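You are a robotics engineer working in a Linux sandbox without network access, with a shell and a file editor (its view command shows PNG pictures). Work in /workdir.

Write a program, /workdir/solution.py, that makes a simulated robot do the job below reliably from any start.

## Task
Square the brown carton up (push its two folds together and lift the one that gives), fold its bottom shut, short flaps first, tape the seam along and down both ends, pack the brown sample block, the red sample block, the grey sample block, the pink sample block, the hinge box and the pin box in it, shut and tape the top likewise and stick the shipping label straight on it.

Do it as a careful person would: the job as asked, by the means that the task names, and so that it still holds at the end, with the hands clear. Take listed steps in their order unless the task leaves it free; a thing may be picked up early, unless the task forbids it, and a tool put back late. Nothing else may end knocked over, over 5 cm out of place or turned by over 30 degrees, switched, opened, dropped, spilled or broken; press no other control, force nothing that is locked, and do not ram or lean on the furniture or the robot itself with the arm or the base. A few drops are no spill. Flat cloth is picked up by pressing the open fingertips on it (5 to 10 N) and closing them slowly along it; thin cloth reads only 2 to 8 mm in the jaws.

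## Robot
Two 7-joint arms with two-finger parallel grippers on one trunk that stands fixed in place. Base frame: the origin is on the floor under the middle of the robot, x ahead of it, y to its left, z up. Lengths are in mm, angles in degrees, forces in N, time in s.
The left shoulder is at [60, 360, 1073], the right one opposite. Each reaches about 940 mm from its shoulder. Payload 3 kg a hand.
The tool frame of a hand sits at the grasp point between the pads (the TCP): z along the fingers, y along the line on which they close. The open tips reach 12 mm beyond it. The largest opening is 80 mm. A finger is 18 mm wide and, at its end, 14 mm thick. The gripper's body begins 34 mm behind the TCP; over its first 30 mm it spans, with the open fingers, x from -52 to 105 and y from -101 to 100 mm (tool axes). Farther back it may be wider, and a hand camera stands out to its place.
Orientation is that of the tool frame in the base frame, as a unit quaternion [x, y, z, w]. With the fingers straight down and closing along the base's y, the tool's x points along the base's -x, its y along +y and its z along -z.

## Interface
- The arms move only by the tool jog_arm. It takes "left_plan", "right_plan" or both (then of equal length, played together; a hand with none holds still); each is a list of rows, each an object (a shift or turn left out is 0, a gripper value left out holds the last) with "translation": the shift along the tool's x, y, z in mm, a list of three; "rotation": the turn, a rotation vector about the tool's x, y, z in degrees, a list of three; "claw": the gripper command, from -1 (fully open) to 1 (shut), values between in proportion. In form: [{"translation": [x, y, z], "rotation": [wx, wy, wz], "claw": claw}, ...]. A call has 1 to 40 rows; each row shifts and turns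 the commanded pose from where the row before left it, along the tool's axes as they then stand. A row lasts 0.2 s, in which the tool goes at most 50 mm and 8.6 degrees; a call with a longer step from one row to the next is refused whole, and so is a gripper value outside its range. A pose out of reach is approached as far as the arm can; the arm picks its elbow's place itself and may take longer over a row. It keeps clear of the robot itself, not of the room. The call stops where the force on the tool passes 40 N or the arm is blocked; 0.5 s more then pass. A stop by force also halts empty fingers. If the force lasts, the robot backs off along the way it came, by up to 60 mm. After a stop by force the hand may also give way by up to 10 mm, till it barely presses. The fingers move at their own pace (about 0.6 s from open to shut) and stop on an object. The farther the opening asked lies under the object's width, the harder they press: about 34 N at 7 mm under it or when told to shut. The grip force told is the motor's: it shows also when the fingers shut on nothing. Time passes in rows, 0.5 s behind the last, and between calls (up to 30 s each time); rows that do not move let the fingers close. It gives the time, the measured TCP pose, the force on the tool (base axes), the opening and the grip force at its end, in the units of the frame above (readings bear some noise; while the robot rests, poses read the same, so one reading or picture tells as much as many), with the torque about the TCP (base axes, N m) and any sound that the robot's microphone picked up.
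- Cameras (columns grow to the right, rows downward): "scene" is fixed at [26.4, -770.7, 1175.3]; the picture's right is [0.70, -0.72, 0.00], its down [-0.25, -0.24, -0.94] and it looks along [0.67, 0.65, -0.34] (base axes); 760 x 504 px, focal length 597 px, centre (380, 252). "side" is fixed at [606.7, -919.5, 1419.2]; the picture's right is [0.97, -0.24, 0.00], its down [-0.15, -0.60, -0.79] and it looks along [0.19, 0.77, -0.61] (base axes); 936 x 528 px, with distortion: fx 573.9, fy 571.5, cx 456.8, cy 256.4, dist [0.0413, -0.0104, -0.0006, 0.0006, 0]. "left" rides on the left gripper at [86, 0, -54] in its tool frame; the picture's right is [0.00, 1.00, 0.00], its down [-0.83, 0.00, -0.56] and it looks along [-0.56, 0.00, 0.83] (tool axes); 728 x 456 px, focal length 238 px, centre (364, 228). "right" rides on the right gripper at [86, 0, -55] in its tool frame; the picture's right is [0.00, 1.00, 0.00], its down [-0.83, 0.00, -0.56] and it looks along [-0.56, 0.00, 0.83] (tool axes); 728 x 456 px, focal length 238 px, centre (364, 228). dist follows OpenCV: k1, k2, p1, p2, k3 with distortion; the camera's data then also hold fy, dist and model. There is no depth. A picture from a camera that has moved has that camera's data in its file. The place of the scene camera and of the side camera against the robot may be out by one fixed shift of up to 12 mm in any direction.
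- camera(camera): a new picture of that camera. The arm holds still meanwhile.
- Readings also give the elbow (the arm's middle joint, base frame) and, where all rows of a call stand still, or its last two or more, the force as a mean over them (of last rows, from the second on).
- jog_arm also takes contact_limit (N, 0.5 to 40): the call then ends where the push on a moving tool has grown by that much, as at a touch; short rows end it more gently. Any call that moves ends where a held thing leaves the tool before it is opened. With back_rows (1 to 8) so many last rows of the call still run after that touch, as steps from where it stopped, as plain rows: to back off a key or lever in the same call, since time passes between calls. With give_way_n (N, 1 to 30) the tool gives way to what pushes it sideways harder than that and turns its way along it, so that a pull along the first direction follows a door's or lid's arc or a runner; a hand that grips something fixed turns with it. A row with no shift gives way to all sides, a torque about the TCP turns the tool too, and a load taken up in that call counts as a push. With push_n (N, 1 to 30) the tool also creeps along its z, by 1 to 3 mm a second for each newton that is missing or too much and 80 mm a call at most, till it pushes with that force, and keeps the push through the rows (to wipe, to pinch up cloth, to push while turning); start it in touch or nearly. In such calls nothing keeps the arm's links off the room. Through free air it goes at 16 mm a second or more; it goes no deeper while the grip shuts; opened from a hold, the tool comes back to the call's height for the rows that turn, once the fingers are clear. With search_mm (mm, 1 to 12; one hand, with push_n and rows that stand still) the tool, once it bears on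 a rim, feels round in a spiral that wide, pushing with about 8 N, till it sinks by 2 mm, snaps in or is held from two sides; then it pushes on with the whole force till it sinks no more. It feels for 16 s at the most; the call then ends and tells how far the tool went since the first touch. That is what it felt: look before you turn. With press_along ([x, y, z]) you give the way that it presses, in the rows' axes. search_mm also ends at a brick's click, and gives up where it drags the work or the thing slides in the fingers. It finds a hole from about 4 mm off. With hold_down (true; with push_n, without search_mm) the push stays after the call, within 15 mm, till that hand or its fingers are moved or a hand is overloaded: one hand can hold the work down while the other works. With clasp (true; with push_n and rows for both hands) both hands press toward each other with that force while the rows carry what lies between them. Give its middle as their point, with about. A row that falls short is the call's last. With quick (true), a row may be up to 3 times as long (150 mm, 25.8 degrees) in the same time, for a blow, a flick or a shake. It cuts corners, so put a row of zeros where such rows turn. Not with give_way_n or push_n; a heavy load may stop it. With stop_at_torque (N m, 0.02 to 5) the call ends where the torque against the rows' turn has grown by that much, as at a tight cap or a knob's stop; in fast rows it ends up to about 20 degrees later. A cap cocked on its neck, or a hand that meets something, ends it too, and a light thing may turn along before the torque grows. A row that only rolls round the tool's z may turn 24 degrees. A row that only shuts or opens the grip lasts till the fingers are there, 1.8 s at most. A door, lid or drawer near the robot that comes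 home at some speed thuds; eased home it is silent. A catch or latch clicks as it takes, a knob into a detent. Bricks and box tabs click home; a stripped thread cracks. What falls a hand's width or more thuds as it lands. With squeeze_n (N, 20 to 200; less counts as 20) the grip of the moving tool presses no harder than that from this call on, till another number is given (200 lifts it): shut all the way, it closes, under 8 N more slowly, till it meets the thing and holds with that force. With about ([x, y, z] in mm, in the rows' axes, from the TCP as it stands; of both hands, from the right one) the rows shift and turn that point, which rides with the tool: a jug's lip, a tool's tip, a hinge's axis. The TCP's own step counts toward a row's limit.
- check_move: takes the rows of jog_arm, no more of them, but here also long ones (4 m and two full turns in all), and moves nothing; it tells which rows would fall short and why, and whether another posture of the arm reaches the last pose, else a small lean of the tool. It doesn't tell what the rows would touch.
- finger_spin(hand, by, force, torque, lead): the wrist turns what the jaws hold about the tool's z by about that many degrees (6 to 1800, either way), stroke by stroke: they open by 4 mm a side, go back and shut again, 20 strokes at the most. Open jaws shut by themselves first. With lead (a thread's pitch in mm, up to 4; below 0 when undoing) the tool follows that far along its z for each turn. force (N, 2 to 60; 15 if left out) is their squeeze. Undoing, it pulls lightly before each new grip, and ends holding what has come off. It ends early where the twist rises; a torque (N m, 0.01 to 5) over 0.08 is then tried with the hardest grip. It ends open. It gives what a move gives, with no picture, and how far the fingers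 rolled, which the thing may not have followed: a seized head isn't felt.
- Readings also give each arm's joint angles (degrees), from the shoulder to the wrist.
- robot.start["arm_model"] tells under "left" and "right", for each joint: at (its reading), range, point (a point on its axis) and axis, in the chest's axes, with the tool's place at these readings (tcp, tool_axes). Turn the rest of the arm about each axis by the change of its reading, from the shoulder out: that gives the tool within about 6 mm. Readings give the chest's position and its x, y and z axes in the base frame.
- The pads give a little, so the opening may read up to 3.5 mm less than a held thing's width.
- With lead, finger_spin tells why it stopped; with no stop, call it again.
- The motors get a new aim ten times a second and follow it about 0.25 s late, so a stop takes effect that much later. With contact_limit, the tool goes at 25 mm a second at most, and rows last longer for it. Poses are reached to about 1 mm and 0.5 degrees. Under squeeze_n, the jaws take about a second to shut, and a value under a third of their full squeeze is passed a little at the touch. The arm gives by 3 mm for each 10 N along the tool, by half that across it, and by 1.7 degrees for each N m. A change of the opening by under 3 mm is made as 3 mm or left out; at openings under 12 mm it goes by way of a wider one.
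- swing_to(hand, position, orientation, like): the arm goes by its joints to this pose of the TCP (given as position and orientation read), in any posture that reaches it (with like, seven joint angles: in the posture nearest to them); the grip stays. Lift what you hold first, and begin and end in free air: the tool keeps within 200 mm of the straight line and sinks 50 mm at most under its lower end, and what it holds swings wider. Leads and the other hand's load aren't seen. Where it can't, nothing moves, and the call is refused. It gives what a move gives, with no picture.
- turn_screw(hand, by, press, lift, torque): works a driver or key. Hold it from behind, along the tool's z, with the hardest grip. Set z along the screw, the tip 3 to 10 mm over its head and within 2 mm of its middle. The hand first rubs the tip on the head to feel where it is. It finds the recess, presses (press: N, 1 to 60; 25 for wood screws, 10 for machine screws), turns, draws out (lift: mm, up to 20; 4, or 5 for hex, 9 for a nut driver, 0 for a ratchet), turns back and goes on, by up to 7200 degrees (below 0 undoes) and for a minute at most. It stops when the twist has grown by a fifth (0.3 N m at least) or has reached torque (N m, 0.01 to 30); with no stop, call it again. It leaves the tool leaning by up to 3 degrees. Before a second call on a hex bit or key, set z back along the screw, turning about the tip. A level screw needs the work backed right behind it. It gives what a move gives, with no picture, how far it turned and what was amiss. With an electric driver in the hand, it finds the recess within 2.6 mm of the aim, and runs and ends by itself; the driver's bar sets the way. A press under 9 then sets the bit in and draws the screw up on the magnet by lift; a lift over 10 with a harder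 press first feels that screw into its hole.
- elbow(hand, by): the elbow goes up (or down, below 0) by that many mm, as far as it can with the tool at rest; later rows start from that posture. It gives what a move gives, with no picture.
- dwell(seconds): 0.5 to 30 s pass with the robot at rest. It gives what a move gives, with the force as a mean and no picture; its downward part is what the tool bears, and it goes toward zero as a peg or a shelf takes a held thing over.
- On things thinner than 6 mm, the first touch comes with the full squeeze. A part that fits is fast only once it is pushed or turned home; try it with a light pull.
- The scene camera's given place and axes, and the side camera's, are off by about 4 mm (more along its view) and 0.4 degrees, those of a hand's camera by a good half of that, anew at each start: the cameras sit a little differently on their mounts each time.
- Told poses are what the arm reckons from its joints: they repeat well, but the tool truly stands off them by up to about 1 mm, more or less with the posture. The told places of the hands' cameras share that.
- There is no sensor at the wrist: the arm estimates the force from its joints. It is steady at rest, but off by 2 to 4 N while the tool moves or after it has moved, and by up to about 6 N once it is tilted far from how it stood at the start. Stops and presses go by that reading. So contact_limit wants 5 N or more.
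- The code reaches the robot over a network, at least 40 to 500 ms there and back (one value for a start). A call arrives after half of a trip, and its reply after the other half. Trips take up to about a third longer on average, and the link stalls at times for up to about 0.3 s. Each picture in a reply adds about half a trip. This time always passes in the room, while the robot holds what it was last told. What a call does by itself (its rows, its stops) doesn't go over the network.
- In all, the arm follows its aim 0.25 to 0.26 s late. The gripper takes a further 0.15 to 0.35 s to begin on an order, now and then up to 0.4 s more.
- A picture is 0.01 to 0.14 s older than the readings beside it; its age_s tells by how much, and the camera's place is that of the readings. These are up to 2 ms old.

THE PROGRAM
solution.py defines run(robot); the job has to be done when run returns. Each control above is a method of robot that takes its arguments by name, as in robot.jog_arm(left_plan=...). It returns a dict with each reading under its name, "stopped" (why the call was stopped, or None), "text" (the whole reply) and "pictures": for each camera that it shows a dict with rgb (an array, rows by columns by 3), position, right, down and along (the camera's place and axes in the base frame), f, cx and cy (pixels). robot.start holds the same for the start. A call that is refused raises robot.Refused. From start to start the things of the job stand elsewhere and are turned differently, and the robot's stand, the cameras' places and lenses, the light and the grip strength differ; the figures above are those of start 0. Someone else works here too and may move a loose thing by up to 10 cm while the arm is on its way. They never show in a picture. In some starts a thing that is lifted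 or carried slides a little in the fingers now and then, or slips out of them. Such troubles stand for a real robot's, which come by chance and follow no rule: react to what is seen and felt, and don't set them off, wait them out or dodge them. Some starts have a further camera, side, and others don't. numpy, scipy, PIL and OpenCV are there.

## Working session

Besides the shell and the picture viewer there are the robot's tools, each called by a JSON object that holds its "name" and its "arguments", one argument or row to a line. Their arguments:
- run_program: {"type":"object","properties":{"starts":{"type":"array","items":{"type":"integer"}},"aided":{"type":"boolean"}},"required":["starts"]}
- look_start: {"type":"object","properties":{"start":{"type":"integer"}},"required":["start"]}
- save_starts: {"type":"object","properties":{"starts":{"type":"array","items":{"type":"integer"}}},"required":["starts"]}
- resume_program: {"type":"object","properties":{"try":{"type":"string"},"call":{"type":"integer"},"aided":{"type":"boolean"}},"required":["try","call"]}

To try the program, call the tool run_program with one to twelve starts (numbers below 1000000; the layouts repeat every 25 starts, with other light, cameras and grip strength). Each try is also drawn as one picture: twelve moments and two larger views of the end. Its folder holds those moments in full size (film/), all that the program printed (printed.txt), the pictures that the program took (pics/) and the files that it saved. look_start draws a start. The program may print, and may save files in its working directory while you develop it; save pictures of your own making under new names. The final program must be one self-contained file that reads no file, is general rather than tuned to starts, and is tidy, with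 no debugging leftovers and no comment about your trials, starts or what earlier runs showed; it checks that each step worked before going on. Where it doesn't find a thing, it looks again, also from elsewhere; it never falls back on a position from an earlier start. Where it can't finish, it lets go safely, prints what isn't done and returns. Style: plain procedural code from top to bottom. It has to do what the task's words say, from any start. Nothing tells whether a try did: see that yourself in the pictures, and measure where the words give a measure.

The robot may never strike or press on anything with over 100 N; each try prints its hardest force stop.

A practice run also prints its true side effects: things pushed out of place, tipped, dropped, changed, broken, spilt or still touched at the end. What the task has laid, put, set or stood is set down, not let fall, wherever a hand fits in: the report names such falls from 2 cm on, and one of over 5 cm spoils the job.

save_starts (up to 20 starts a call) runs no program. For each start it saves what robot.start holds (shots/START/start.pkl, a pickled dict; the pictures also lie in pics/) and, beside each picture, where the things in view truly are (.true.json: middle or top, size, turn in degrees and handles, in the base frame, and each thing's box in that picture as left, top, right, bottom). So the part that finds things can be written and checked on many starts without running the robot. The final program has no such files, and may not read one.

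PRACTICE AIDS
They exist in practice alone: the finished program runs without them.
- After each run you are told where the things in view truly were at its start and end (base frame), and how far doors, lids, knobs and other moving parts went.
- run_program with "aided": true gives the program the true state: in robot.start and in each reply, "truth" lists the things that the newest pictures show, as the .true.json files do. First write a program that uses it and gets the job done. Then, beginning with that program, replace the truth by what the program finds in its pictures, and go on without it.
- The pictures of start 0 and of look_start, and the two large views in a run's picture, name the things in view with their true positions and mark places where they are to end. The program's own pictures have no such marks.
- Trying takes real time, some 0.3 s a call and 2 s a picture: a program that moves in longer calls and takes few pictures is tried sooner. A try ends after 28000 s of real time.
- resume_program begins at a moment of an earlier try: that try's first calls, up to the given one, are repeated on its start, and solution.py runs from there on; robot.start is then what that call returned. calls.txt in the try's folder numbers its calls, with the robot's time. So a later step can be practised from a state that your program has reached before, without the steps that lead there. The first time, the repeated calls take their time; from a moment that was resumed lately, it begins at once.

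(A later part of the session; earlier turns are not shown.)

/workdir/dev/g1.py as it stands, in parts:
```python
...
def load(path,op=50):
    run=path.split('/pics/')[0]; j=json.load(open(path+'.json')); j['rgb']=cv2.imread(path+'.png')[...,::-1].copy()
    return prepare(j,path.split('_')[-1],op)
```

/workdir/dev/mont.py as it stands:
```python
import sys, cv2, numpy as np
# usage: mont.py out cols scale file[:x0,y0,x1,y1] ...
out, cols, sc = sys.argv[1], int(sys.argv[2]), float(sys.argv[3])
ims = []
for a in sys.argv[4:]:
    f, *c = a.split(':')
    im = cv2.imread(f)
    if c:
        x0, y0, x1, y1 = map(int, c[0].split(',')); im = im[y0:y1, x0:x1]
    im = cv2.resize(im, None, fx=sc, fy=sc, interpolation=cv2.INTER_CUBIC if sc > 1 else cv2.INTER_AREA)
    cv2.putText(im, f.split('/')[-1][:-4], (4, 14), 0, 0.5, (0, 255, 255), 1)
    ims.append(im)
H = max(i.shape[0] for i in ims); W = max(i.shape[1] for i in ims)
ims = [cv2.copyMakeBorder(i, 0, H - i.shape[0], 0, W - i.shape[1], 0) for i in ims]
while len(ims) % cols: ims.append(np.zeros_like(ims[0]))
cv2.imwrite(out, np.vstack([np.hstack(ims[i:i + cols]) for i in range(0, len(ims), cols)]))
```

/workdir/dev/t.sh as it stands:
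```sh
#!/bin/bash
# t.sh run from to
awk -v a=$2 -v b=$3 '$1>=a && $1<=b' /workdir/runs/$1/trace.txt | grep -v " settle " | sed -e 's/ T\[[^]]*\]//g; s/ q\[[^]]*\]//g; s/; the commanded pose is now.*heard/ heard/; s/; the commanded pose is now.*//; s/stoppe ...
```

{"name": "run_program", "arguments": {
  "starts": [0,1,2,3,5,19],
  "aided": true
}}

```text
start 0: the program ran to its end; ended at 727 s after 411 calls; force stops 0; side effects: none; picture: runs/082_start0/film.png
truly, at the start (base frame, mm): brown carton middle [735.0, -205.0, 742.0], turned -90.0 degrees; sample block middle [581.0, -36.0, 751.0], turned -87.0 degrees; brown carton inside top [690.0, -205.0, 828.0], turned -90.0 degrees; sample block middle [782.0, 197.0, 751.0], turned -50.0 degrees; sample block middle [752.0, 51.0, 751.0], turned 7.0 degrees; sample block middle [659.0, 73.0, 751.0], turned -170.0 degrees; hinge box middle [765.0, -37.0, 756.0], turned 125.0 degrees; pin box middle [587.0, 161.0, 756.0], turned -83.0 degrees; shipping label middle [865.0, 25.0, 815.0], turned -90.0 degrees; brown carton left bottom flap middle [645.0, -170.0, 749.0], turned to 0.0 degrees (shut 90.0, open 0.0); brown carton front bottom flap middle [641.0, -205.0, 742.0], turned to 0.0 degrees (shut 90.0, open 0.0); brown carton back bottom flap middle [641.0, -375.0, 752.0], turned to 0.0 degrees (shut 90.0, open 0.0); brown carton right bottom flap middle [645.0, -410.0, 745.0], turned to -0.0 degrees (shut 90.0, open 0.0); brown carton left wall middle [735.0, -170.0, 749.0], turned to 2.0 degrees (shut 90.0, open 0.0); brown carton back wall middle [735.0, -375.0, 752.0], turned to 178.0 degrees (shut 90.0, open 0.0); label feeder middle [891.0, 25.0, 777.0], turned -90.0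 degrees
truly, at the end (base frame, mm): brown carton middle [735.0, -205.0, 742.0], turned -90.0 degrees; sample block middle [581.0, -36.0, 751.0], turned -87.0 degrees; brown carton inside top [690.0, -205.0, 828.0], turned -90.0 degrees; sample block middle [796.0, 188.0, 751.0], turned -56.0 degrees; sample block middle [752.0, 51.0, 751.0], turned 7.0 degrees; sample block middle [659.0, 73.0, 751.0], turned -170.0 degrees; hinge box middle [765.0, -37.0, 756.0], turned 125.0 degrees; pin box middle [587.0, 161.0, 756.0], turned -83.0 degrees; shipping label middle [865.0, 25.0, 815.0], turned -90.0 degrees; label feeder middle [891.0, 25.0, 777.0], turned -90.0 degrees; brown carton back wall middle [735.0, -375.0, 752.0], turned to 178.0 degrees (shut 90.0, open 0.0); brown carton back bottom flap middle [641.0, -375.0, 752.0], turned to 0.0 degrees (shut 90.0, open 0.0); brown carton right bottom flap middle [645.0, -410.0, 745.0], turned to -0.0 degrees (shut 90.0, open 0.0); brown carton right wall middle [735.0, -410.0, 745.0], turned to 2.0 degrees (shut 90.0, open 0.0); brown carton back top flap middle [829.0, -375.0, 752.0], turned to 0.0 degrees (shut 90.0, open 0.0); brown carton front bottom flap middle [641.0, -205.0, 742.0], turned to 0.0 degrees (shut 90.0, open 0.0)
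truly, parts that move: brown carton left bottom flap turns from 90 (shut) to 0 (open) degrees: 0 at the start, 0 to 0 on the way, 0 at the end; brown carton front bottom flap turns from 90 (shut) to 0 (open) degrees: 0 at the start, 0 to 0 on the way, 0 at the end; brown carton back bottom flap turns from 90 (shut) to 0 (open) degrees: 0 at the start, 0 to 0 on the way, 0 at the end; brown carton right bottom flap turns from 90 (shut) to 0 (open) degrees: -0 at the start, -0 to -0 on the way, -0 at the end; brown carton left wall turns from 90 (shut) to 0 (open) degrees: 2 at the start, 2 to 2 on the way, 2 at the end; brown carton back wall turns from 90 (shut) to 0 (open) degrees: 178 at the start, 178 to 178 on the way, 178 at the end; brown carton right wall turns from 90 (shut) to 0 (open) degrees: 2 at the start, 2 to 2 on the way, 2 at the end; brown carton back top flap turns from 90 (shut) to 0 (open) degrees: 0 at the start, 0 to 0 on the way, 0 at the end
[411 727s] {'A': '..DROP6.DROP12....', 'B': '.....(16:-2,0)...', 'C': '.........'} 0.2

start 1: the program ran to its end; ended at 650 s after 409 calls; force stops 0; side effects: sp pink was dropped, not set down; sample block was let fall 8 cm into its place; picture: runs/082_start1/film.png
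truly, at the start (base frame, mm): brown carton middle [727.0, -328.0, 742.0], turned -88.0 degrees; sample block middle [571.0, -135.0, 751.0], turned -106.0 degrees; brown carton inside top [682.0, -329.0, 828.0], turned -88.0 degrees; sample block middle [770.0, -91.0, 751.0], turned -147.0 degrees; sample block middle [658.0, -111.0, 751.0], turned -88.0 degrees; sample block middle [627.0, 151.0, 751.0], turned -64.0 degrees; hinge box middle [778.0, 61.0, 756.0], turned -68.0 degrees; pin box middle [634.0, -6.0, 756.0], turned -92.0 degrees; shipping label middle [891.0, -122.0, 815.0], turned -64.0 degrees; brown carton left bottom flap middle [635.0, -296.0, 749.0], turned to 0.0 degrees (shut 90.0, open 0.0); brown carton front bottom flap middle [633.0, -331.0, 742.0], turned to 0.0 degrees (shut 90.0, open 0.0); brown carton back bottom flap middle [639.0, -501.0, 752.0], turned to 0.0 degrees (shut 90.0, open 0.0); brown carton left wall middle [725.0, -292.0, 749.0], turned to 2.0 degrees (shut 90.0, open 0.0); brown carton right bottom flap middle [644.0, -536.0, 745.0], turned to -0.0 degrees (shut 90.0, open 0.0)
truly, at the end (base frame, mm): brown carton middle [727.0, -328.0, 742.0], turned -88.0 degrees; sample block middle [571.0, -140.0, 751.0], turned -106.0 degrees; brown carton inside top [682.0, -329.0, 828.0], turned -88.0 degrees; sample block middle [770.0, -91.0, 751.0], turned -147.0 degrees; sample block middle [658.0, -111.0, 751.0], turned -88.0 degrees; sample block middle [665.0, 222.0, 764.0], turned -147.0 degrees; hinge box middle [778.0, 61.0, 756.0], turned -68.0 degrees; pin box middle [634.0, -6.0, 756.0], turned -92.0 degrees; shipping label middle [891.0, -122.0, 815.0], turned -64.0 degrees; brown carton left bottom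 flap middle [635.0, -296.0, 749.0], turned to 0.0 degrees (shut 90.0, open 0.0); brown carton front bottom flap middle [633.0, -331.0, 742.0], turned to 0.0 degrees (shut 90.0, open 0.0); brown carton left wall middle [725.0, -292.0, 749.0], turned to 2.0 degrees (shut 90.0, open 0.0); brown carton left top flap middle [815.0, -289.0, 749.0], turned to 0.0 degrees (shut 90.0, open 0.0); brown carton front top flap middle [820.0, -324.0, 742.0], turned to 0.0 degrees (shut 90.0, open 0.0); brown carton back wall middle [733.0, -497.0, 752.0], turned to 178.0 degrees (shut 90.0, open 0.0); brown carton back bottom flap middle [639.0, -501.0, 752.0], turned to 0.0 degrees (shut 90.0, open 0.0)
truly, parts that move: brown carton left bottom flap turns from 90 (shut) to 0 (open) degrees: 0 at the start, 0 to 0 on the way, 0 at the end; brown carton front bottom flap turns from 90 (shut) to 0 (open) degrees: 0 at the start, 0 to 0 on the way, 0 at the end; brown carton back bottom flap turns from 90 (shut) to 0 (open) degrees: 0 at the start, 0 to 0 on the way, 0 at the end; brown carton left wall turns from 90 (shut) to 0 (open) degrees: 2 at the start, 2 to 2 on the way, 2 at the end; brown carton right bottom flap turns from 90 (shut) to 0 (open) degrees: -0 at the start, -0 to -0 on the way, -0 at the end; brown carton back wall turns from 90 (shut) to 0 (open) degrees: 178 at the start, 178 to 178 on the way, 178 at the end; brown carton right wall turns from 90 (shut) to 0 (open) degrees: 2 at the start, 2 to 2 on the way, 2 at the end; brown carton back top flap turns from 90 (shut) to 0 (open) degrees: 0 at the start, 0 to 0 on the way, 0 at the end
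[409 650s] {'A': '......(18:-2,4)..', 'B': '.DROP4..DROP13....', 'C': '.........'} 0.0

start 2: the program ran to its end; ended at 587 s after 410 calls; force stops 0; side effects: sample block was let fall 4 cm into its place; picture: runs/082_start2/film.png
truly, at the start (base frame, mm): brown carton middle [735.0, -205.0, 742.0], turned -90.0 degrees; sample block middle [592.0, 147.0, 751.0], turned 164.0 degrees; brown carton inside top [690.0, -205.0, 828.0], turned -90.0 degrees; sample block middle [670.0, -5.0, 751.0], turned -103.0 degrees; sample block middle [708.0, 196.0, 751.0], turned 53.0 degrees; sample block middle [654.0, 75.0, 751.0], turned 2.0 degrees; hinge box middle [773.0, 30.0, 756.0], turned -86.0 degrees; pin box middle [847.0, 160.0, 756.0], turned 83.0 degrees; shipping label middle [865.0, 25.0, 815.0], turned -90.0 degrees; brown carton back bottom flap middle [641.0, -375.0, 752.0], turned to 0.0 degrees (shut 90.0, open 0.0); brown carton right bottom flap middle [645.0, -410.0, 745.0], turned to -0.0 degrees (shut 90.0, open 0.0); brown carton back wall middle [735.0, -375.0, 752.0], turned to 178.0 degrees (shut 90.0, open 0.0); brown carton front bottom flap middle [641.0, -205.0, 742.0], turned to 0.0 degrees (shut 90.0, open 0.0); brown carton left bottom flap middle [645.0, -170.0, 749.0], turned to 0.0 degrees (shut 90.0, open 0.0); brown carton right wall middle [735.0, -410.0, 745.0], turned to 2.0 degrees (shut 90.0, open 0.0); brown carton left wall middle [735.0, -170.0, 749.0], turned to 2.0 degrees (shut 90.0, open 0.0)
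truly, at the end (base frame, mm): brown carton middle [735.0, -205.0, 742.0], turned -90.0 degrees; sample block middle [592.0, 149.0, 751.0], turned -167.0 degrees; brown carton inside top [690.0, -205.0, 828.0], turned -90.0 degrees; sample block middle [670.0, -5.0, 751.0], turned -103.0 degrees; sample block middle [721.0, 196.0, 751.0], turned 52.0 degrees; sample block middle [654.0, 75.0, 751.0], turned 2.0 degrees; hinge box middle [773.0, 30.0, 756.0], turned -86.0 degrees; pin box middle [847.0, 160.0, 756.0], turned 83.0 degrees; shipping label middle [865.0, 25.0, 815.0], turned -90.0 degrees; label feeder middle [891.0, 25.0, 777.0], turned -90.0 degrees; brown carton back wall middle [735.0, -375.0, 752.0], turned to 178.0 degrees (shut 90.0, open 0.0); brown carton back bottom flap middle [641.0, -375.0, 752.0], turned to 0.0 degrees (shut 90.0, open 0.0); brown carton right wall middle [735.0, -410.0, 745.0], turned to 2.0 degrees (shut 90.0, open 0.0); brown carton right bottom flap middle [645.0, -410.0, 745.0], turned to -0.0 degrees (shut 90.0, open 0.0); brown carton back top flap middle [829.0, -375.0, 752.0], turned to 0.0 degrees (shut 90.0, open 0.0); brown carton front bottom flap middle [641.0, -205.0, 742.0], turned to 0.0 degrees (shut 90.0, open 0.0)
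truly, parts that move: brown carton back bottom flap turns from 90 (shut) to 0 (open) degrees: 0 at the start, 0 to 0 on the way, 0 at the end; brown carton right bottom flap turns from 90 (shut) to 0 (open) degrees: -0 at the start, -0 to -0 on the way, -0 at the end; brown carton back wall turns from 90 (shut) to 0 (open) degrees: 178 at the start, 178 to 178 on the way, 178 at the end; brown carton front bottom flap turns from 90 (shut) to 0 (open) degrees: 0 at the start, 0 to 0 on the way, 0 at the end; brown carton left bottom flap turns from 90 (shut) to 0 (open) degrees: 0 at the start, 0 to 0 on the way, 0 at the end; brown carton right wall turns from 90 (shut) to 0 (open) degrees: 2 at the start, 2 to 2 on the way, 2 at the end; brown carton left wall turns from 90 (shut) to 0 (open) degrees: 2 at the start, 2 to 2 on the way, 2 at the end; brown carton back top flap turns from 90 (shut) to 0 (open) degrees: 0 at the start, 0 to 0 on the way, 0 at the end
[410 587s] {'A': '.........', 'B': '...DROP10...DROP22.', 'C': '.........'} 0.0

start 3: the program ran to its end; ended at 608 s after 407 calls; force stops 0; side effects: none; picture: runs/082_start3/film.png
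truly, at the start (base frame, mm): brown carton middle [646.0, -241.0, 742.0], turned -88.0 degrees; sample block middle [588.0, -49.0, 751.0], turned 135.0 degrees; brown carton inside top [601.0, -242.0, 828.0], turned -88.0 degrees; sample block middle [599.0, 64.0, 751.0], turned -178.0 degrees; sample block middle [676.0, -16.0, 751.0], turned -92.0 degrees; sample block middle [706.0, 227.0, 751.0], turned -18.0 degrees; hinge box middle [763.0, 37.0, 756.0], turned -74.0 degrees; pin box middle [858.0, 188.0, 756.0], turned -88.0 degrees; shipping label middle [855.0, 0.0, 815.0], turned -100.0 degrees; brown carton left wall middle [645.0, -206.0, 749.0], turned to 2.0 degrees (shut 90.0, open 0.0); brown carton left bottom flap middle [555.0, -208.0, 749.0], turned to 0.0 degrees (shut 90.0, open 0.0); brown carton front bottom flap middle [552.0, -243.0, 742.0], turned to 0.0 degrees (shut 90.0, open 0.0); brown carton back wall middle [651.0, -410.0, 752.0], turned to 178.0 degrees (shut 90.0, open 0.0); brown carton back bottom flap middle [557.0, -413.0, 752.0], turned to 0.0 degrees (shut 90.0, open 0.0); brown carton left top flap middle [735.0, -203.0, 749.0], turned to 0.0 degrees (shut 90.0, open 0.0); brown carton front top flap middle [739.0, -238.0, 742.0], turned to 0.0 degrees (shut 90.0, open 0.0)
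truly, at the end (base frame, mm): brown carton middle [646.0, -241.0, 742.0], turned -88.0 degrees; sample block middle [588.0, -49.0, 751.0], turned 135.0 degrees; brown carton inside top [601.0, -242.0, 828.0], turned -88.0 degrees; sample block middle [599.0, 64.0, 751.0], turned -178.0 degrees; sample block middle [676.0, -16.0, 751.0], turned -92.0 degrees; sample block middle [746.0, 282.0, 751.0], turned -16.0 degrees; hinge box middle [763.0, 37.0, 756.0], turned -74.0 degrees; pin box middle [858.0, 188.0, 756.0], turned -88.0 degrees; shipping label middle [855.0, 0.0, 815.0], turned -100.0 degrees; brown carton back wall middle [651.0, -410.0, 752.0], turned to 178.0 degrees (shut 90.0, open 0.0); brown carton back top flap middle [745.0, -408.0, 752.0], turned to 0.0 degrees (shut 90.0, open 0.0); brown carton right wall middle [652.0, -446.0, 745.0], turned to 2.0 degrees (shut 90.0, open 0.0); brown carton right top flap middle [742.0, -443.0, 745.0], turned to -0.0 degrees (shut 90.0, open 0.0); label feeder middle [881.0, -5.0, 777.0], turned -100.0 degrees; brown carton front top flap middle [739.0, -238.0, 742.0], turned to 0.0 degrees (shut 90.0, open 0.0); brown carton left wall middle [645.0, -206.0, 749.0], turned to 2.0 degrees (shut 90.0, open 0.0)
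truly, parts that move: brown carton left wall turns from 90 (shut) to 0 (open) degrees: 2 at the start, 2 to 2 on the way, 2 at the end; brown carton left bottom flap turns from 90 (shut) to 0 (open) degrees: 0 at the start, 0 to 0 on the way, 0 at the end; brown carton front bottom flap turns from 90 (shut) to 0 (open) degrees: 0 at the start, 0 to 0 on the way, 0 at the end; brown carton back wall turns from 90 (shut) to 0 (open) degrees: 178 at the start, 178 to 178 on the way, 178 at the end; brown carton back bottom flap turns from 90 (shut) to 0 (open) degrees: 0 at the start, 0 to 0 on the way, 0 at the end; brown carton left top flap turns from 90 (shut) to 0 (open) degrees: 0 at the start, 0 to 0 on the way, 0 at the end; brown carton front top flap turns from 90 (shut) to 0 (open) degrees: 0 at the start, 0 to 0 on the way, 0 at the end; brown carton right wall turns from 90 (shut) to 0 (open) degrees: 2 at the start, 2 to 2 on the way, 2 at the end
[407 608s] {'A': '.......T.', 'B': '.........', 'C': '.........'} 0.0

start 5: the program ran to its end; ended at 668 s after 400 calls; force stops 0; side effects: sp brown was dropped, not set down; sample block was let fall 6 cm into its place; picture: runs/082_start5/film.png
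truly, at the start (base frame, mm): brown carton middle [737.0, -156.0, 742.0], turned -99.0 degrees; sample block middle [624.0, 94.0, 751.0], turned -86.0 degrees; brown carton inside top [693.0, -149.0, 828.0], turned -99.0 degrees; sample block middle [572.0, 218.0, 751.0], turned 78.0 degrees; sample block middle [877.0, 221.0, 751.0], turned -134.0 degrees; sample block middle [748.0, 270.0, 751.0], turned 76.0 degrees; hinge box middle [737.0, 92.0, 756.0], turned 106.0 degrees; pin box middle [665.0, 251.0, 756.0], turned -68.0 degrees; shipping label middle [907.0, 81.0, 815.0], turned -111.0 degrees; brown carton back bottom flap middle [618.0, -310.0, 752.0], turned to 0.0 degrees (shut 90.0, open 0.0); brown carton front bottom flap middle [644.0, -142.0, 742.0], turned to 0.0 degrees (shut 90.0, open 0.0); brown carton left bottom flap middle [653.0, -108.0, 749.0], turned to 0.0 degrees (shut 90.0, open 0.0); brown carton back wall middle [711.0, -324.0, 752.0], turned to 178.0 degrees (shut 90.0, open 0.0); brown carton right bottom flap middle [617.0, -345.0, 745.0], turned to -0.0 degrees (shut 90.0, open 0.0); brown carton left wall middle [742.0, -121.0, 749.0], turned to 2.0 degrees (shut 90.0, open 0.0); brown carton right wall middle [706.0, -359.0, 745.0], turned to 2.0 degrees (shut 90.0, open 0.0)
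truly, at the end (base frame, mm): brown carton middle [737.0, -156.0, 742.0], turned -99.0 degrees; sample block middle [573.0, 48.0, 751.0], turned -128.0 degrees; brown carton inside top [693.0, -149.0, 828.0], turned -99.0 degrees; sample block middle [572.0, 218.0, 751.0], turned 78.0 degrees; sample block middle [877.0, 221.0, 751.0], turned -134.0 degrees; sample block middle [748.0, 270.0, 751.0], turned 76.0 degrees; hinge box middle [737.0, 92.0, 756.0], turned 106.0 degrees; pin box middle [665.0, 251.0, 756.0], turned -68.0 degrees; shipping label middle [907.0, 81.0, 815.0], turned -111.0 degrees; brown carton left bottom flap middle [653.0, -108.0, 749.0], turned to 0.0 degrees (shut 90.0, open 0.0); brown carton front bottom flap middle [644.0, -142.0, 742.0], turned to 0.0 degrees (shut 90.0, open 0.0); brown carton left wall middle [742.0, -121.0, 749.0], turned to 2.0 degrees (shut 90.0, open 0.0); brown carton back wall middle [711.0, -324.0, 752.0], turned to 178.0 degrees (shut 90.0, open 0.0); brown carton right wall middle [706.0, -359.0, 745.0], turned to 2.0 degrees (shut 90.0, open 0.0); brown carton back bottom flap middle [618.0, -310.0, 752.0], turned to 0.0 degrees (shut 90.0, open 0.0); brown carton right bottom flap middle [617.0, -345.0, 745.0], turned to -0.0 degrees (shut 90.0, open 0.0)
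truly, parts that move: brown carton back bottom flap turns from 90 (shut) to 0 (open) degrees: 0 at the start, 0 to 0 on the way, 0 at the end; brown carton front bottom flap turns from 90 (shut) to 0 (open) degrees: 0 at the start, 0 to 0 on the way, 0 at the end; brown carton left bottom flap turns from 90 (shut) to 0 (open) degrees: 0 at the start, 0 to 0 on the way, 0 at the end; brown carton back wall turns from 90 (shut) to 0 (open) degrees: 178 at the start, 178 to 178 on the way, 178 at the end; brown carton right bottom flap turns from 90 (shut) to 0 (open) degrees: -0 at the start, -0 to -0 on the way, -0 at the end; brown carton left wall turns from 90 (shut) to 0 (open) degrees: 2 at the start, 2 to 2 on the way, 2 at the end; brown carton right wall turns from 90 (shut) to 0 (open) degrees: 2 at the start, 2 to 2 on the way, 2 at the end; brown carton right top flap turns from 90 (shut) to 0 (open) degrees: -0 at the start, -0 to -0 on the way, -0 at the end
[400 668s] {'A': '...DROP9.....', 'B': '..T....DROP22.', 'C': '...DROP11.....'} 0.1

start 19: the program ran to its end; ended at 723 s after 412 calls; force stops 0; side effects: none; picture: runs/082_start19/film.png
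truly, at the start (base frame, mm): brown carton middle [735.0, -205.0, 742.0], turned -90.0 degrees; sample block middle [676.0, 193.0, 751.0], turned 142.0 degrees; brown carton inside top [690.0, -205.0, 828.0], turned -90.0 degrees; sample block middle [601.0, 100.0, 751.0], turned -92.0 degrees; sample block middle [671.0, -40.0, 751.0], turned 82.0 degrees; sample block middle [681.0, 100.0, 751.0], turned -88.0 degrees; hinge box middle [752.0, -21.0, 756.0], turned 2.0 degrees; pin box middle [775.0, 76.0, 756.0], turned 134.0 degrees; shipping label middle [865.0, 25.0, 815.0], turned -90.0 degrees; brown carton back bottom flap middle [641.0, -375.0, 752.0], turned to 0.0 degrees (shut 90.0, open 0.0); brown carton front bottom flap middle [641.0, -205.0, 742.0], turned to 0.0 degrees (shut 90.0, open 0.0); brown carton left bottom flap middle [645.0, -170.0, 749.0], turned to 0.0 degrees (shut 90.0, open 0.0); brown carton back wall middle [735.0, -375.0, 752.0], turned to 178.0 degrees (shut 90.0, open 0.0); brown carton right bottom flap middle [645.0, -410.0, 745.0], turned to -0.0 degrees (shut 90.0, open 0.0); brown carton left wall middle [735.0, -170.0, 749.0], turned to 2.0 degrees (shut 90.0, open 0.0); brown carton right wall middle [735.0, -411.0, 745.0], turned to 2.0 degrees (shut 90.0, open 0.0)
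truly, at the end (base frame, mm): brown carton middle [735.0, -205.0, 742.0], turned -90.0 degrees; sample block middle [637.0, 289.0, 751.0], turned -122.0 degrees; brown carton inside top [690.0, -205.0, 828.0], turned -90.0 degrees; sample block middle [601.0, 100.0, 751.0], turned -92.0 degrees; sample block middle [671.0, -40.0, 751.0], turned 82.0 degrees; sample block middle [681.0, 100.0, 751.0], turned -88.0 degrees; hinge box middle [752.0, -21.0, 756.0], turned 2.0 degrees; pin box middle [775.0, 76.0, 756.0], turned 134.0 degrees; shipping label middle [865.0, 25.0, 815.0], turned -90.0 degrees; brown carton back wall middle [735.0, -375.0, 752.0], turned to 178.0 degrees (shut 90.0, open 0.0); brown carton back bottom flap middle [641.0, -375.0, 752.0], turned to 0.0 degrees (shut 90.0, open 0.0); brown carton right wall middle [735.0, -411.0, 745.0], turned to 2.0 degrees (shut 90.0, open 0.0); brown carton right bottom flap middle [645.0, -410.0, 745.0], turned to -0.0 degrees (shut 90.0, open 0.0); brown carton back top flap middle [829.0, -375.0, 752.0], turned to 0.0 degrees (shut 90.0, open 0.0); brown carton front bottom flap middle [641.0, -205.0, 742.0], turned to 0.0 degrees (shut 90.0, open 0.0); brown carton right top flap middle [825.0, -410.0, 745.0], turned to -0.0 degrees (shut 90.0, open 0.0)
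truly, parts that move: brown carton back bottom flap turns from 90 (shut) to 0 (open) degrees: 0 at the start, 0 to 0 on the way, 0 at the end; brown carton front bottom flap turns from 90 (shut) to 0 (open) degrees: 0 at the start, 0 to 0 on the way, 0 at the end; brown carton left bottom flap turns from 90 (shut) to 0 (open) degrees: 0 at the start, 0 to 0 on the way, 0 at the end; brown carton back wall turns from 90 (shut) to 0 (open) degrees: 178 at the start, 178 to 178 on the way, 178 at the end; brown carton right bottom flap turns from 90 (shut) to 0 (open) degrees: -0 at the start, -0 to -0 on the way, -0 at the end; brown carton left wall turns from 90 (shut) to 0 (open) degrees: 2 at the start, 2 to 2 on the way, 2 at the end; brown carton right wall turns from 90 (shut) to 0 (open) degrees: 2 at the start, 2 to 2 on the way, 2 at the end; brown carton back top flap turns from 90 (shut) to 0 (open) degrees: 0 at the start, 0 to 0 on the way, 0 at the end
[412 723s] {'A': '........DROP24', 'B': '.........', 'C': '.........'} 0.1
```

```bash
cd /workdir
dev/t.sh 081_start12 158 200 130; python3 - <<'EOF'
import pickle,glob,numpy as np
np.set_printoptions(precision=1,suppress=True,linewidth=200)
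for f in sorted(glob.glob('/workdir/runs/081_start5/carton*.pkl')):
    if not 420<int(f[-7:-4])<530: continue
    d=pickle.load(open(f,'rb')); print(f[-7:-4],d['v'],round(d['q'],2),' '.join(f"{''.join(w[0] for w in n.split()[2:])}{t['now']:.0f}" for n,t in sorted(d['truth'].items()) if 'now' in t and 'top' in n))
d=pickle.load(open(sorted(glob.glob('/workdir/runs/081_start12/carton*.pkl'))[-1],'rb')); print(d['truth']['red tape gun'])
EOF
```

```text
158 314.1 close_on_gun [694, -760, 770] F[0.6, -1.8, 1.8] o50.2  
159 315.9 close_on_gun [694, -760, 771] F[-0.7, -0.8, 4.1] o21.9  
161 320.7 take_gun [694, -760, 915] F[1.0, -0.3, -5.3] o21.9  
163 329.8 carry_gun [854, -535, 1012] F[1.5, -0.5, -4.2] o21.9  
164 334.5 carry_gun [911, -443, 1126] F[-1.5, 0.2, -5.0] o21.9  
166 337.6 feel_gun_length [758, -382, 1145] F[-0.2, -1.4, -5.1] o21.9  
168 341.2 feel_gun_length [758, -382, 1114] F[0.1, -0.4, 0.4] o21.9  13 (right hand): TOUCH; the 
169 342.3 feel_gun_length [605, -210, 943] F[-3.8, 1.2, 17.1] o36.2  
170 343.8 feel_gun_length [758, -382, 1134] F[-0.5, -0.9, -6.3] o21.9  
171 346.1 roll [839, -405, 1118] F[1.1, 0.2, -2.7] o27.5  8 (left hand): the force on the tool passed its limit at 40 N (the readi
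172 348.6 draw_back [553, -166, 1043] F[-1.3, 0.2, -1.0] o35.9  
173 351.7 draw_back [633, 95, 1114] F[-0.9, 0.1, -0.4] o0.0  
174 355.6 lift_gun_off [920, -452, 989] F[-0.3, -3.1, -0.7] o0.0  
175 359.9 lift_gun_off [790, -354, 1192] F[-1.2, -0.6, -1.4] o0.0  
177 369.9 carry_gun [715, -710, 909] F[0.6, -0.7, 0.4] o0.0  
178 371.8 carry_gun [692, -761, 892] F[0.3, 0.2, 0.6] o0.0  
179 373.1 let_gun_go [692, -761, 892] F[-0.2, -0.2, 0.8] o50.2  
180 376.2 find_carton [625, -32, 1142] F[-1.5, 1.3, -0.9] o0.0 | [623, -502, 1142] F[1.4, -2.2, 1.3] o50.2  
183 380.8 hold_flaps_shut [613, -183, 1058] F[-1.0, 1.1, -2.0] o35.9 | [701, -342, 1048] F[-1.7, -0.7, 1.1] o0.0  
185 384.3 hold_flaps_shut [608, -189, 987] F[0.7, -0.6, 0.5] o35.9 | [706, -335, 978] F[0.0, -1.5, 1.3] o0.0  
186 386.8 hold_flaps_shut [717, -320, 943] F[-2.8, 0.2, 13.7] o0.0  
187 390.1 hold_flaps_shut [598, -202, 943] F[-3.4, 1.5, 17.0] o35.9  
188 392.6 hold_flaps_shut [749, -343, 1046] F[-0.3, -0.6, -0.4] o0.0  
189 395.2 hold_flaps_shut [700, -429, 1129] F[1.1, -1.1, 0.0] o0.0  
192 402.2 find_gun [662, -759, 920] F[0.5, -1.3, 1.0] o50.5  
194 403.7 find_gun [661, -759, 920] F[0.5, -1.5, 1.2] o50.5  
196 407.1 find_gun [660, -400, 1050] F[-1.2, -1.9, 0.5] o50.5  
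198 409.5 find_gun [660, -600, 1050] F[1.1, -0.4, 0.1] o50.5  
200 412.7 find_gun [661, -760, 920] F[0.2, -2.0, 0.7] o50.5  
442 [ 692.8 -260.    48.9   93.3   81.2   60.1   88.9   90. ] 0.84 btf90 ftf90 ltf91 rtf91
448 [ 692.7 -260.4   49.2   93.4   80.9   58.5   90.    90. ] 0.83 btf90 ftf90 ltf91 rtf91
457 [ 695.2 -261.8   50.1   91.8   90.8  144.9   88.1   90. ] 0.6 btf90 ftf90 ltf91 rtf91
518 [ 701.5 -259.1   51.3   92.3   79.9   85.4   90.    90. ] 0.85 btf90 ftf90 ltf91 rtf91
{'name': 'red tape gun', 'centre': [1082.0, -507.0, 789.0], 'size': [307.0, 125.0, 58.0], 'yaw': 159.0, 'tilt': 90, 'foot_top_z': [676.0, 903.0], 'handles': [[1169.0, -540.0, 772.0]], 'at': 355.6}
```

View /workdir/runs/081_start12/film.png

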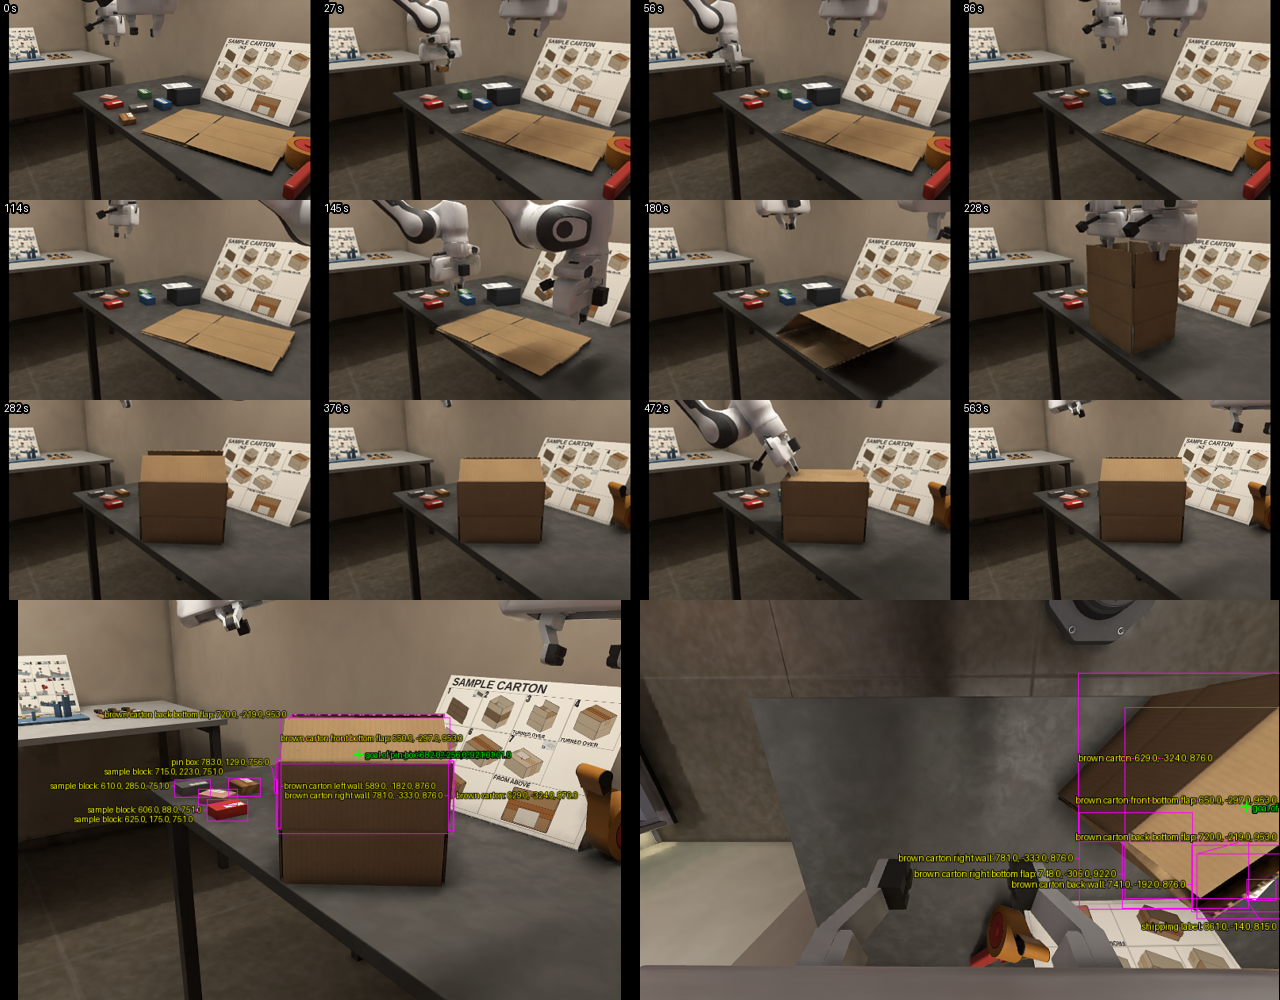

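```bash
cd /workdir && cat runs/078_start12/printed.txt | cut -c1-200; dev/t.sh 078_start12 170 330 150 | grep "bring_gun\|roll\|thud\|limit\|take_gun"; grep "^17[01] " runs/081_start12/trace.txt; grep "^16[6-9] " runs/081_start12/trace.txt | cut -c1-150; echo; dev/t.sh 081_start16 414 422; grep -h "grip" runs/081_start12/calls.txt | head -3
```

```text
tape_seam: the gun has shifted in the fingers
tape_seam: the gun has shifted in the fingers
tape_seam: stopped in row 3 (left hand): the force on the tool passed its limit at 47 N (the readings are from after the stop); the commanded pose is now the measured one
tape_seam: the gun has shifted in the fingers
Stopped, because it went wrong four times. Not done: tape the bottom, lay the tape gun aside again, turn the carton over, pack it, carry it to the taping place, fold the top's short flaps, fold the to
[290 581s] fold_short_flaps@145 fold_long_flaps@152 label None thuds ['62bring_item']
171 323.6 bring_gun [693, -762, 917] F[0.4, -1.0, -2.7] o21.9  
172 332.3 bring_gun [910, -438, 1128] F[0.5, -1.9, -5.9] o21.9  
173 335.5 bring_gun [758, -378, 1146] F[0.5, 0.3, -6.0] o21.9  
213 418.8 take_gun [694, -760, 814] F[-0.1, 0.3, 1.0] o0.0  6 (right hand): LEFT
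214 419.6 take_gun [694, -761, 816] F[-0.9, -1.2, -1.0] o0.0  
224 433.9 take_gun [682, -773, 816] F[0.3, -1.1, -4.9] o21.9  
226 435.6 bring_gun [682, -773, 916] F[-0.2, -1.0, -4.3] o21.9  
227 444.1 bring_gun [900, -454, 1126] F[-1.2, -0.8, -6.8] o21.9  
228 446.8 bring_gun [750, -387, 1145] F[0.2, 0.1, -4.5] o21.9  
278 546.4 take_gun [695, -761, 815] F[-0.1, -0.4, -3.8] o21.9  
280 548.9 bring_gun [695, -761, 916] F[0.8, -1.3, 0.0] o0.0  3 (right hand): LEFT
281 550.1 bring_gun [694, -761, 916] F[0.9, -1.3, 0.0] o0.0  1 (right hand): LEFT
282 551.0 bring_gun [693, -761, 916] F[0.5, -2.2, 1.7] o0.0  
283 559.3 bring_gun [900, -461, 1127] F[-1.1, -1.3, -1.7] o0.0  
284 561.8 bring_gun [754, -389, 1146] F[0.5, -0.4, -1.5] o0.0  
170 343.8 feel_gun_length [758, -382, 1134] F[-0.5, -0.9, -6.3] T[0.06, -0.09, 0.06] o21.9 q[-46, 22, 36, 107, 95, 63, 53]  
171 346.1 roll [839, -405, 1118] F[1.1, 0.2, -2.7] T[-0.03, -0.12, 0.18] o27.5 q[-39, 38, 32, 86, 86, 60, 74] stopped in row 8 (left hand): the force on the tool passed its limit at 40 N (the readings heard: thud
166 337.6 feel_gun_length [758, -382, 1145] F[-0.2, -1.4, -5.1] T[-0.16, 0.06, 0.0] o21.9 q[-47, 21, 36, 107, 95, 63, 54]  
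168 341.2 feel_gun_length [758, -382, 1114] F[0.1, -0.4, 0.4] T[-0.14, 0.17, 0.11] o21.9 q[-46, 24, 35, 108, 95, 63, 51] stopped in row 13 (right hand
169 342.3 feel_gun_length [605, -210, 943] F[-3.8, 1.2, 17.1] T[0.08, 0.08, -0.04] o36.2 q[44, 39, 3, 91, -14, 19, 17]  

414 916.6 roll [523, -125, 939] F[-1.3, 3.8, -6.3] o22.1  heard: rip, snap
415 918.2 draw_back [706, -153, 893] F[2.3, 1.0, -3.6] o0.0  
416 921.6 draw_back [659, 98, 1033] F[2.4, -2.1, -1.5] o0.0  
417 923.4 lift_gun_off [492, -98, 942] F[4.2, 1.7, -6.9] o22.1  
418 929.2 lift_gun_off [754, -324, 1106] F[3.1, 0.2, -6.8] o22.1  
419 938.0 carry_gun [713, -699, 899] F[0.3, 1.4, -5.8] o22.1  
420 940.1 carry_gun [694, -753, 894] F[-0.9, 3.4, -0.1] o0.0  7 (right hand): LEFT heard: thud
421 941.1 carry_gun [692, -760, 892] F[1.0, 3.1, -2.1] o0.0  
422 942.7 let_gun_go [692, -760, 892] F[1.0, 3.0, -2.1] o49.5  
```

```bash
cd /workdir && python3 - <<'EOF'
import pickle,glob,numpy as np
np.set_printoptions(precision=1,suppress=True,linewidth=200)
for n in ('survey','clear_carton_area','turn_carton_over'):
    d=pickle.load(open(f'/workdir/runs/081_start23/state_{n}.pkl','rb')); print(n,d['items'],d['label'],d['table end'])
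d=pickle.load(open(sorted(glob.glob('/workdir/runs/081_start23/carton*.pkl'))[-1],'rb')); print(d['state']['items'])
EOF
a=($(ls runs/081_start23/pics/*_left.png)); python3 dev/mont.py /tmp/m.png 2 0.9 ${a[1]} ${a[2]} ${a[3]} ${a[-1]}; dev/t.sh 081_start23 8 60 90 | grep -v "bring_item\|set_item\|gun"
```

```text
survey {'brown sample block': array([647.9,  88.5, 274.1]), 'red sample block': array([725.3,  92.8, 285.6]), 'grey sample block': array([734. , 207. ,  94.5]), 'pink sample block': array([728.3,  89.4, 283.4]), 'hinge box': array([630.5, 188.8,  65.7]), 'pin box': array([850.8, 162.2,  31.6])} [807.2   6.7  -0.9] 398.0
clear_carton_area {'brown sample block': array([647.9,  88.5, 274.1]), 'red sample block': array([725.3,  92.8, 285.6]), 'grey sample block': array([734. , 207. ,  94.5]), 'pink sample block': array([728.3,  89.4, 283.4]), 'hinge box': array([630.5, 188.8,  65.7]), 'pin box': array([850.8, 162.2,  31.6])} [807.2   6.7  -0.9] 398.0
turn_carton_over {'brown sample block': array([647.9,  88.5, 274.1]), 'red sample block': array([725.3,  92.8, 285.6]), 'grey sample block': array([734. , 207. ,  94.5]), 'pink sample block': array([728.3,  89.4, 283.4]), 'hinge box': array([630.5, 188.8,  65.7]), 'pin box': array([850.8, 162.2,  31.6])} [807.2   6.7  -0.9] 398.0
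{'pink sample block': array([722.4, -21.9,  80.1]), 'hinge box': array([581.2, 324.7,  90.3]), 'pin box': array([775.5, 340.2,  90.9])}
10 11.3 back_off [669, 40, 1080] F[-0.6, 0.3, -0.2] o80.0  
11 12.3 back_off [689, -340, 1080] F[0.8, 1.1, -0.6] o80.0  
13 15.1 survey [647, 130, 1060] F[1.1, 0.9, 0.3] o80.0 | [620, -400, 1100] F[0.8, 0.7, -0.
16 17.1 survey [690, 190, 1030] F[1.9, 1.2, 0.4] o80.0 | [689, -560, 1051] F[-0.2, 1.9, -0
19 19.3 survey [670, 40, 1030] F[-0.3, 0.5, 0.6] o80.0 | [690, -340, 1061] F[1.4, 0.4, -0.
39 49.1 find_flat_carton [735, -322, 1040] F[0.3, 1.0, -2.1] o80.0  
41 51.5 slide_flat_carton [734, -302, 800] F[-0.8, 0.9, -0.1] o60.1  
42 53.9 slide_flat_carton [735, -301, 765] F[0.6, 0.2, -0.3] o60.1  2 (right hand): TOUCH;
43 55.9 slide_flat_carton [646, -302, 765] F[4.3, 0.8, 5.7] o60.1  
44 57.0 slide_flat_carton [644, -301, 840] F[0.0, 1.3, -0.8] o60.1  
45 59.4 find_flat_carton [734, -322, 1040] F[1.3, 0.9, -2.2] o80.0  
47 64.1 open_carton [669, -77, 865] F[-1.6, 1.8, 1.5] o19.9 | [665, -526, 867] F[0.1, 1.2,
48 65.2 open_carton [670, -77, 784] F[-1.0, 1.6, 0.3] o19.9 | [665, -526, 786] F[0.4, 1.5,
49 66.4 open_carton [669, -77, 755] F[-1.3, 0.9, 0.7] o19.9 | [665, -526, 756] F[1.4, 0.2,
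50 68.0 open_carton [655, -87, 754] F[1.9, 6.9, -0.6] o19.9 | [654, -514, 756] F[0.9, -3.4
51 69.3 open_carton [659, -88, 754] F[-2.6, 30.8, 5.2] o19.9 | [654, -514, 759] F[0.1, -27
52 70.9 open_carton [659, -88, 754] F[-1.6, 30.0, 5.0] o19.9 | [654, -513, 776] F[1.1, -26
53 72.5 open_carton [658, -88, 754] F[-0.8, 20.4, 1.3] o19.9 | [655, -510, 793] F[-0.1, -1
54 74.0 open_carton [656, -98, 754] F[0.6, 14.0, 0.9] o19.9 | [655, -515, 810] F[1.2, -10.
55 76.2 open_carton [656, -117, 754] F[-1.5, 13.3, -2.2] o19.9 | [655, -522, 838] F[0.9, -
56 78.6 open_carton [656, -146, 756] F[-1.5, 8.5, -0.9] o19.9 | [656, -527, 873] F[-0.7, -
57 86.8 open_carton [656, -148, 758] F[0.3, -1.3, 0.9] o19.9 | [655, -525, 873] F[0.2, -1.
58 88.2 open_carton [655, -138, 758] F[-0.1, 0.3, 1.2] o19.9 | [655, -540, 871] F[0.0, 0.6
59 89.9 open_carton [654, -108, 956] F[0.5, 0.3, 0.2] o19.9 | [655, -559, 990] F[0.6, 0.3,
60 95.7 find_carton [622, -168, 1074] F[0.0, -0.2, 0.4] o19.9 | [622, -640, 1072] F[-0.1, 
```

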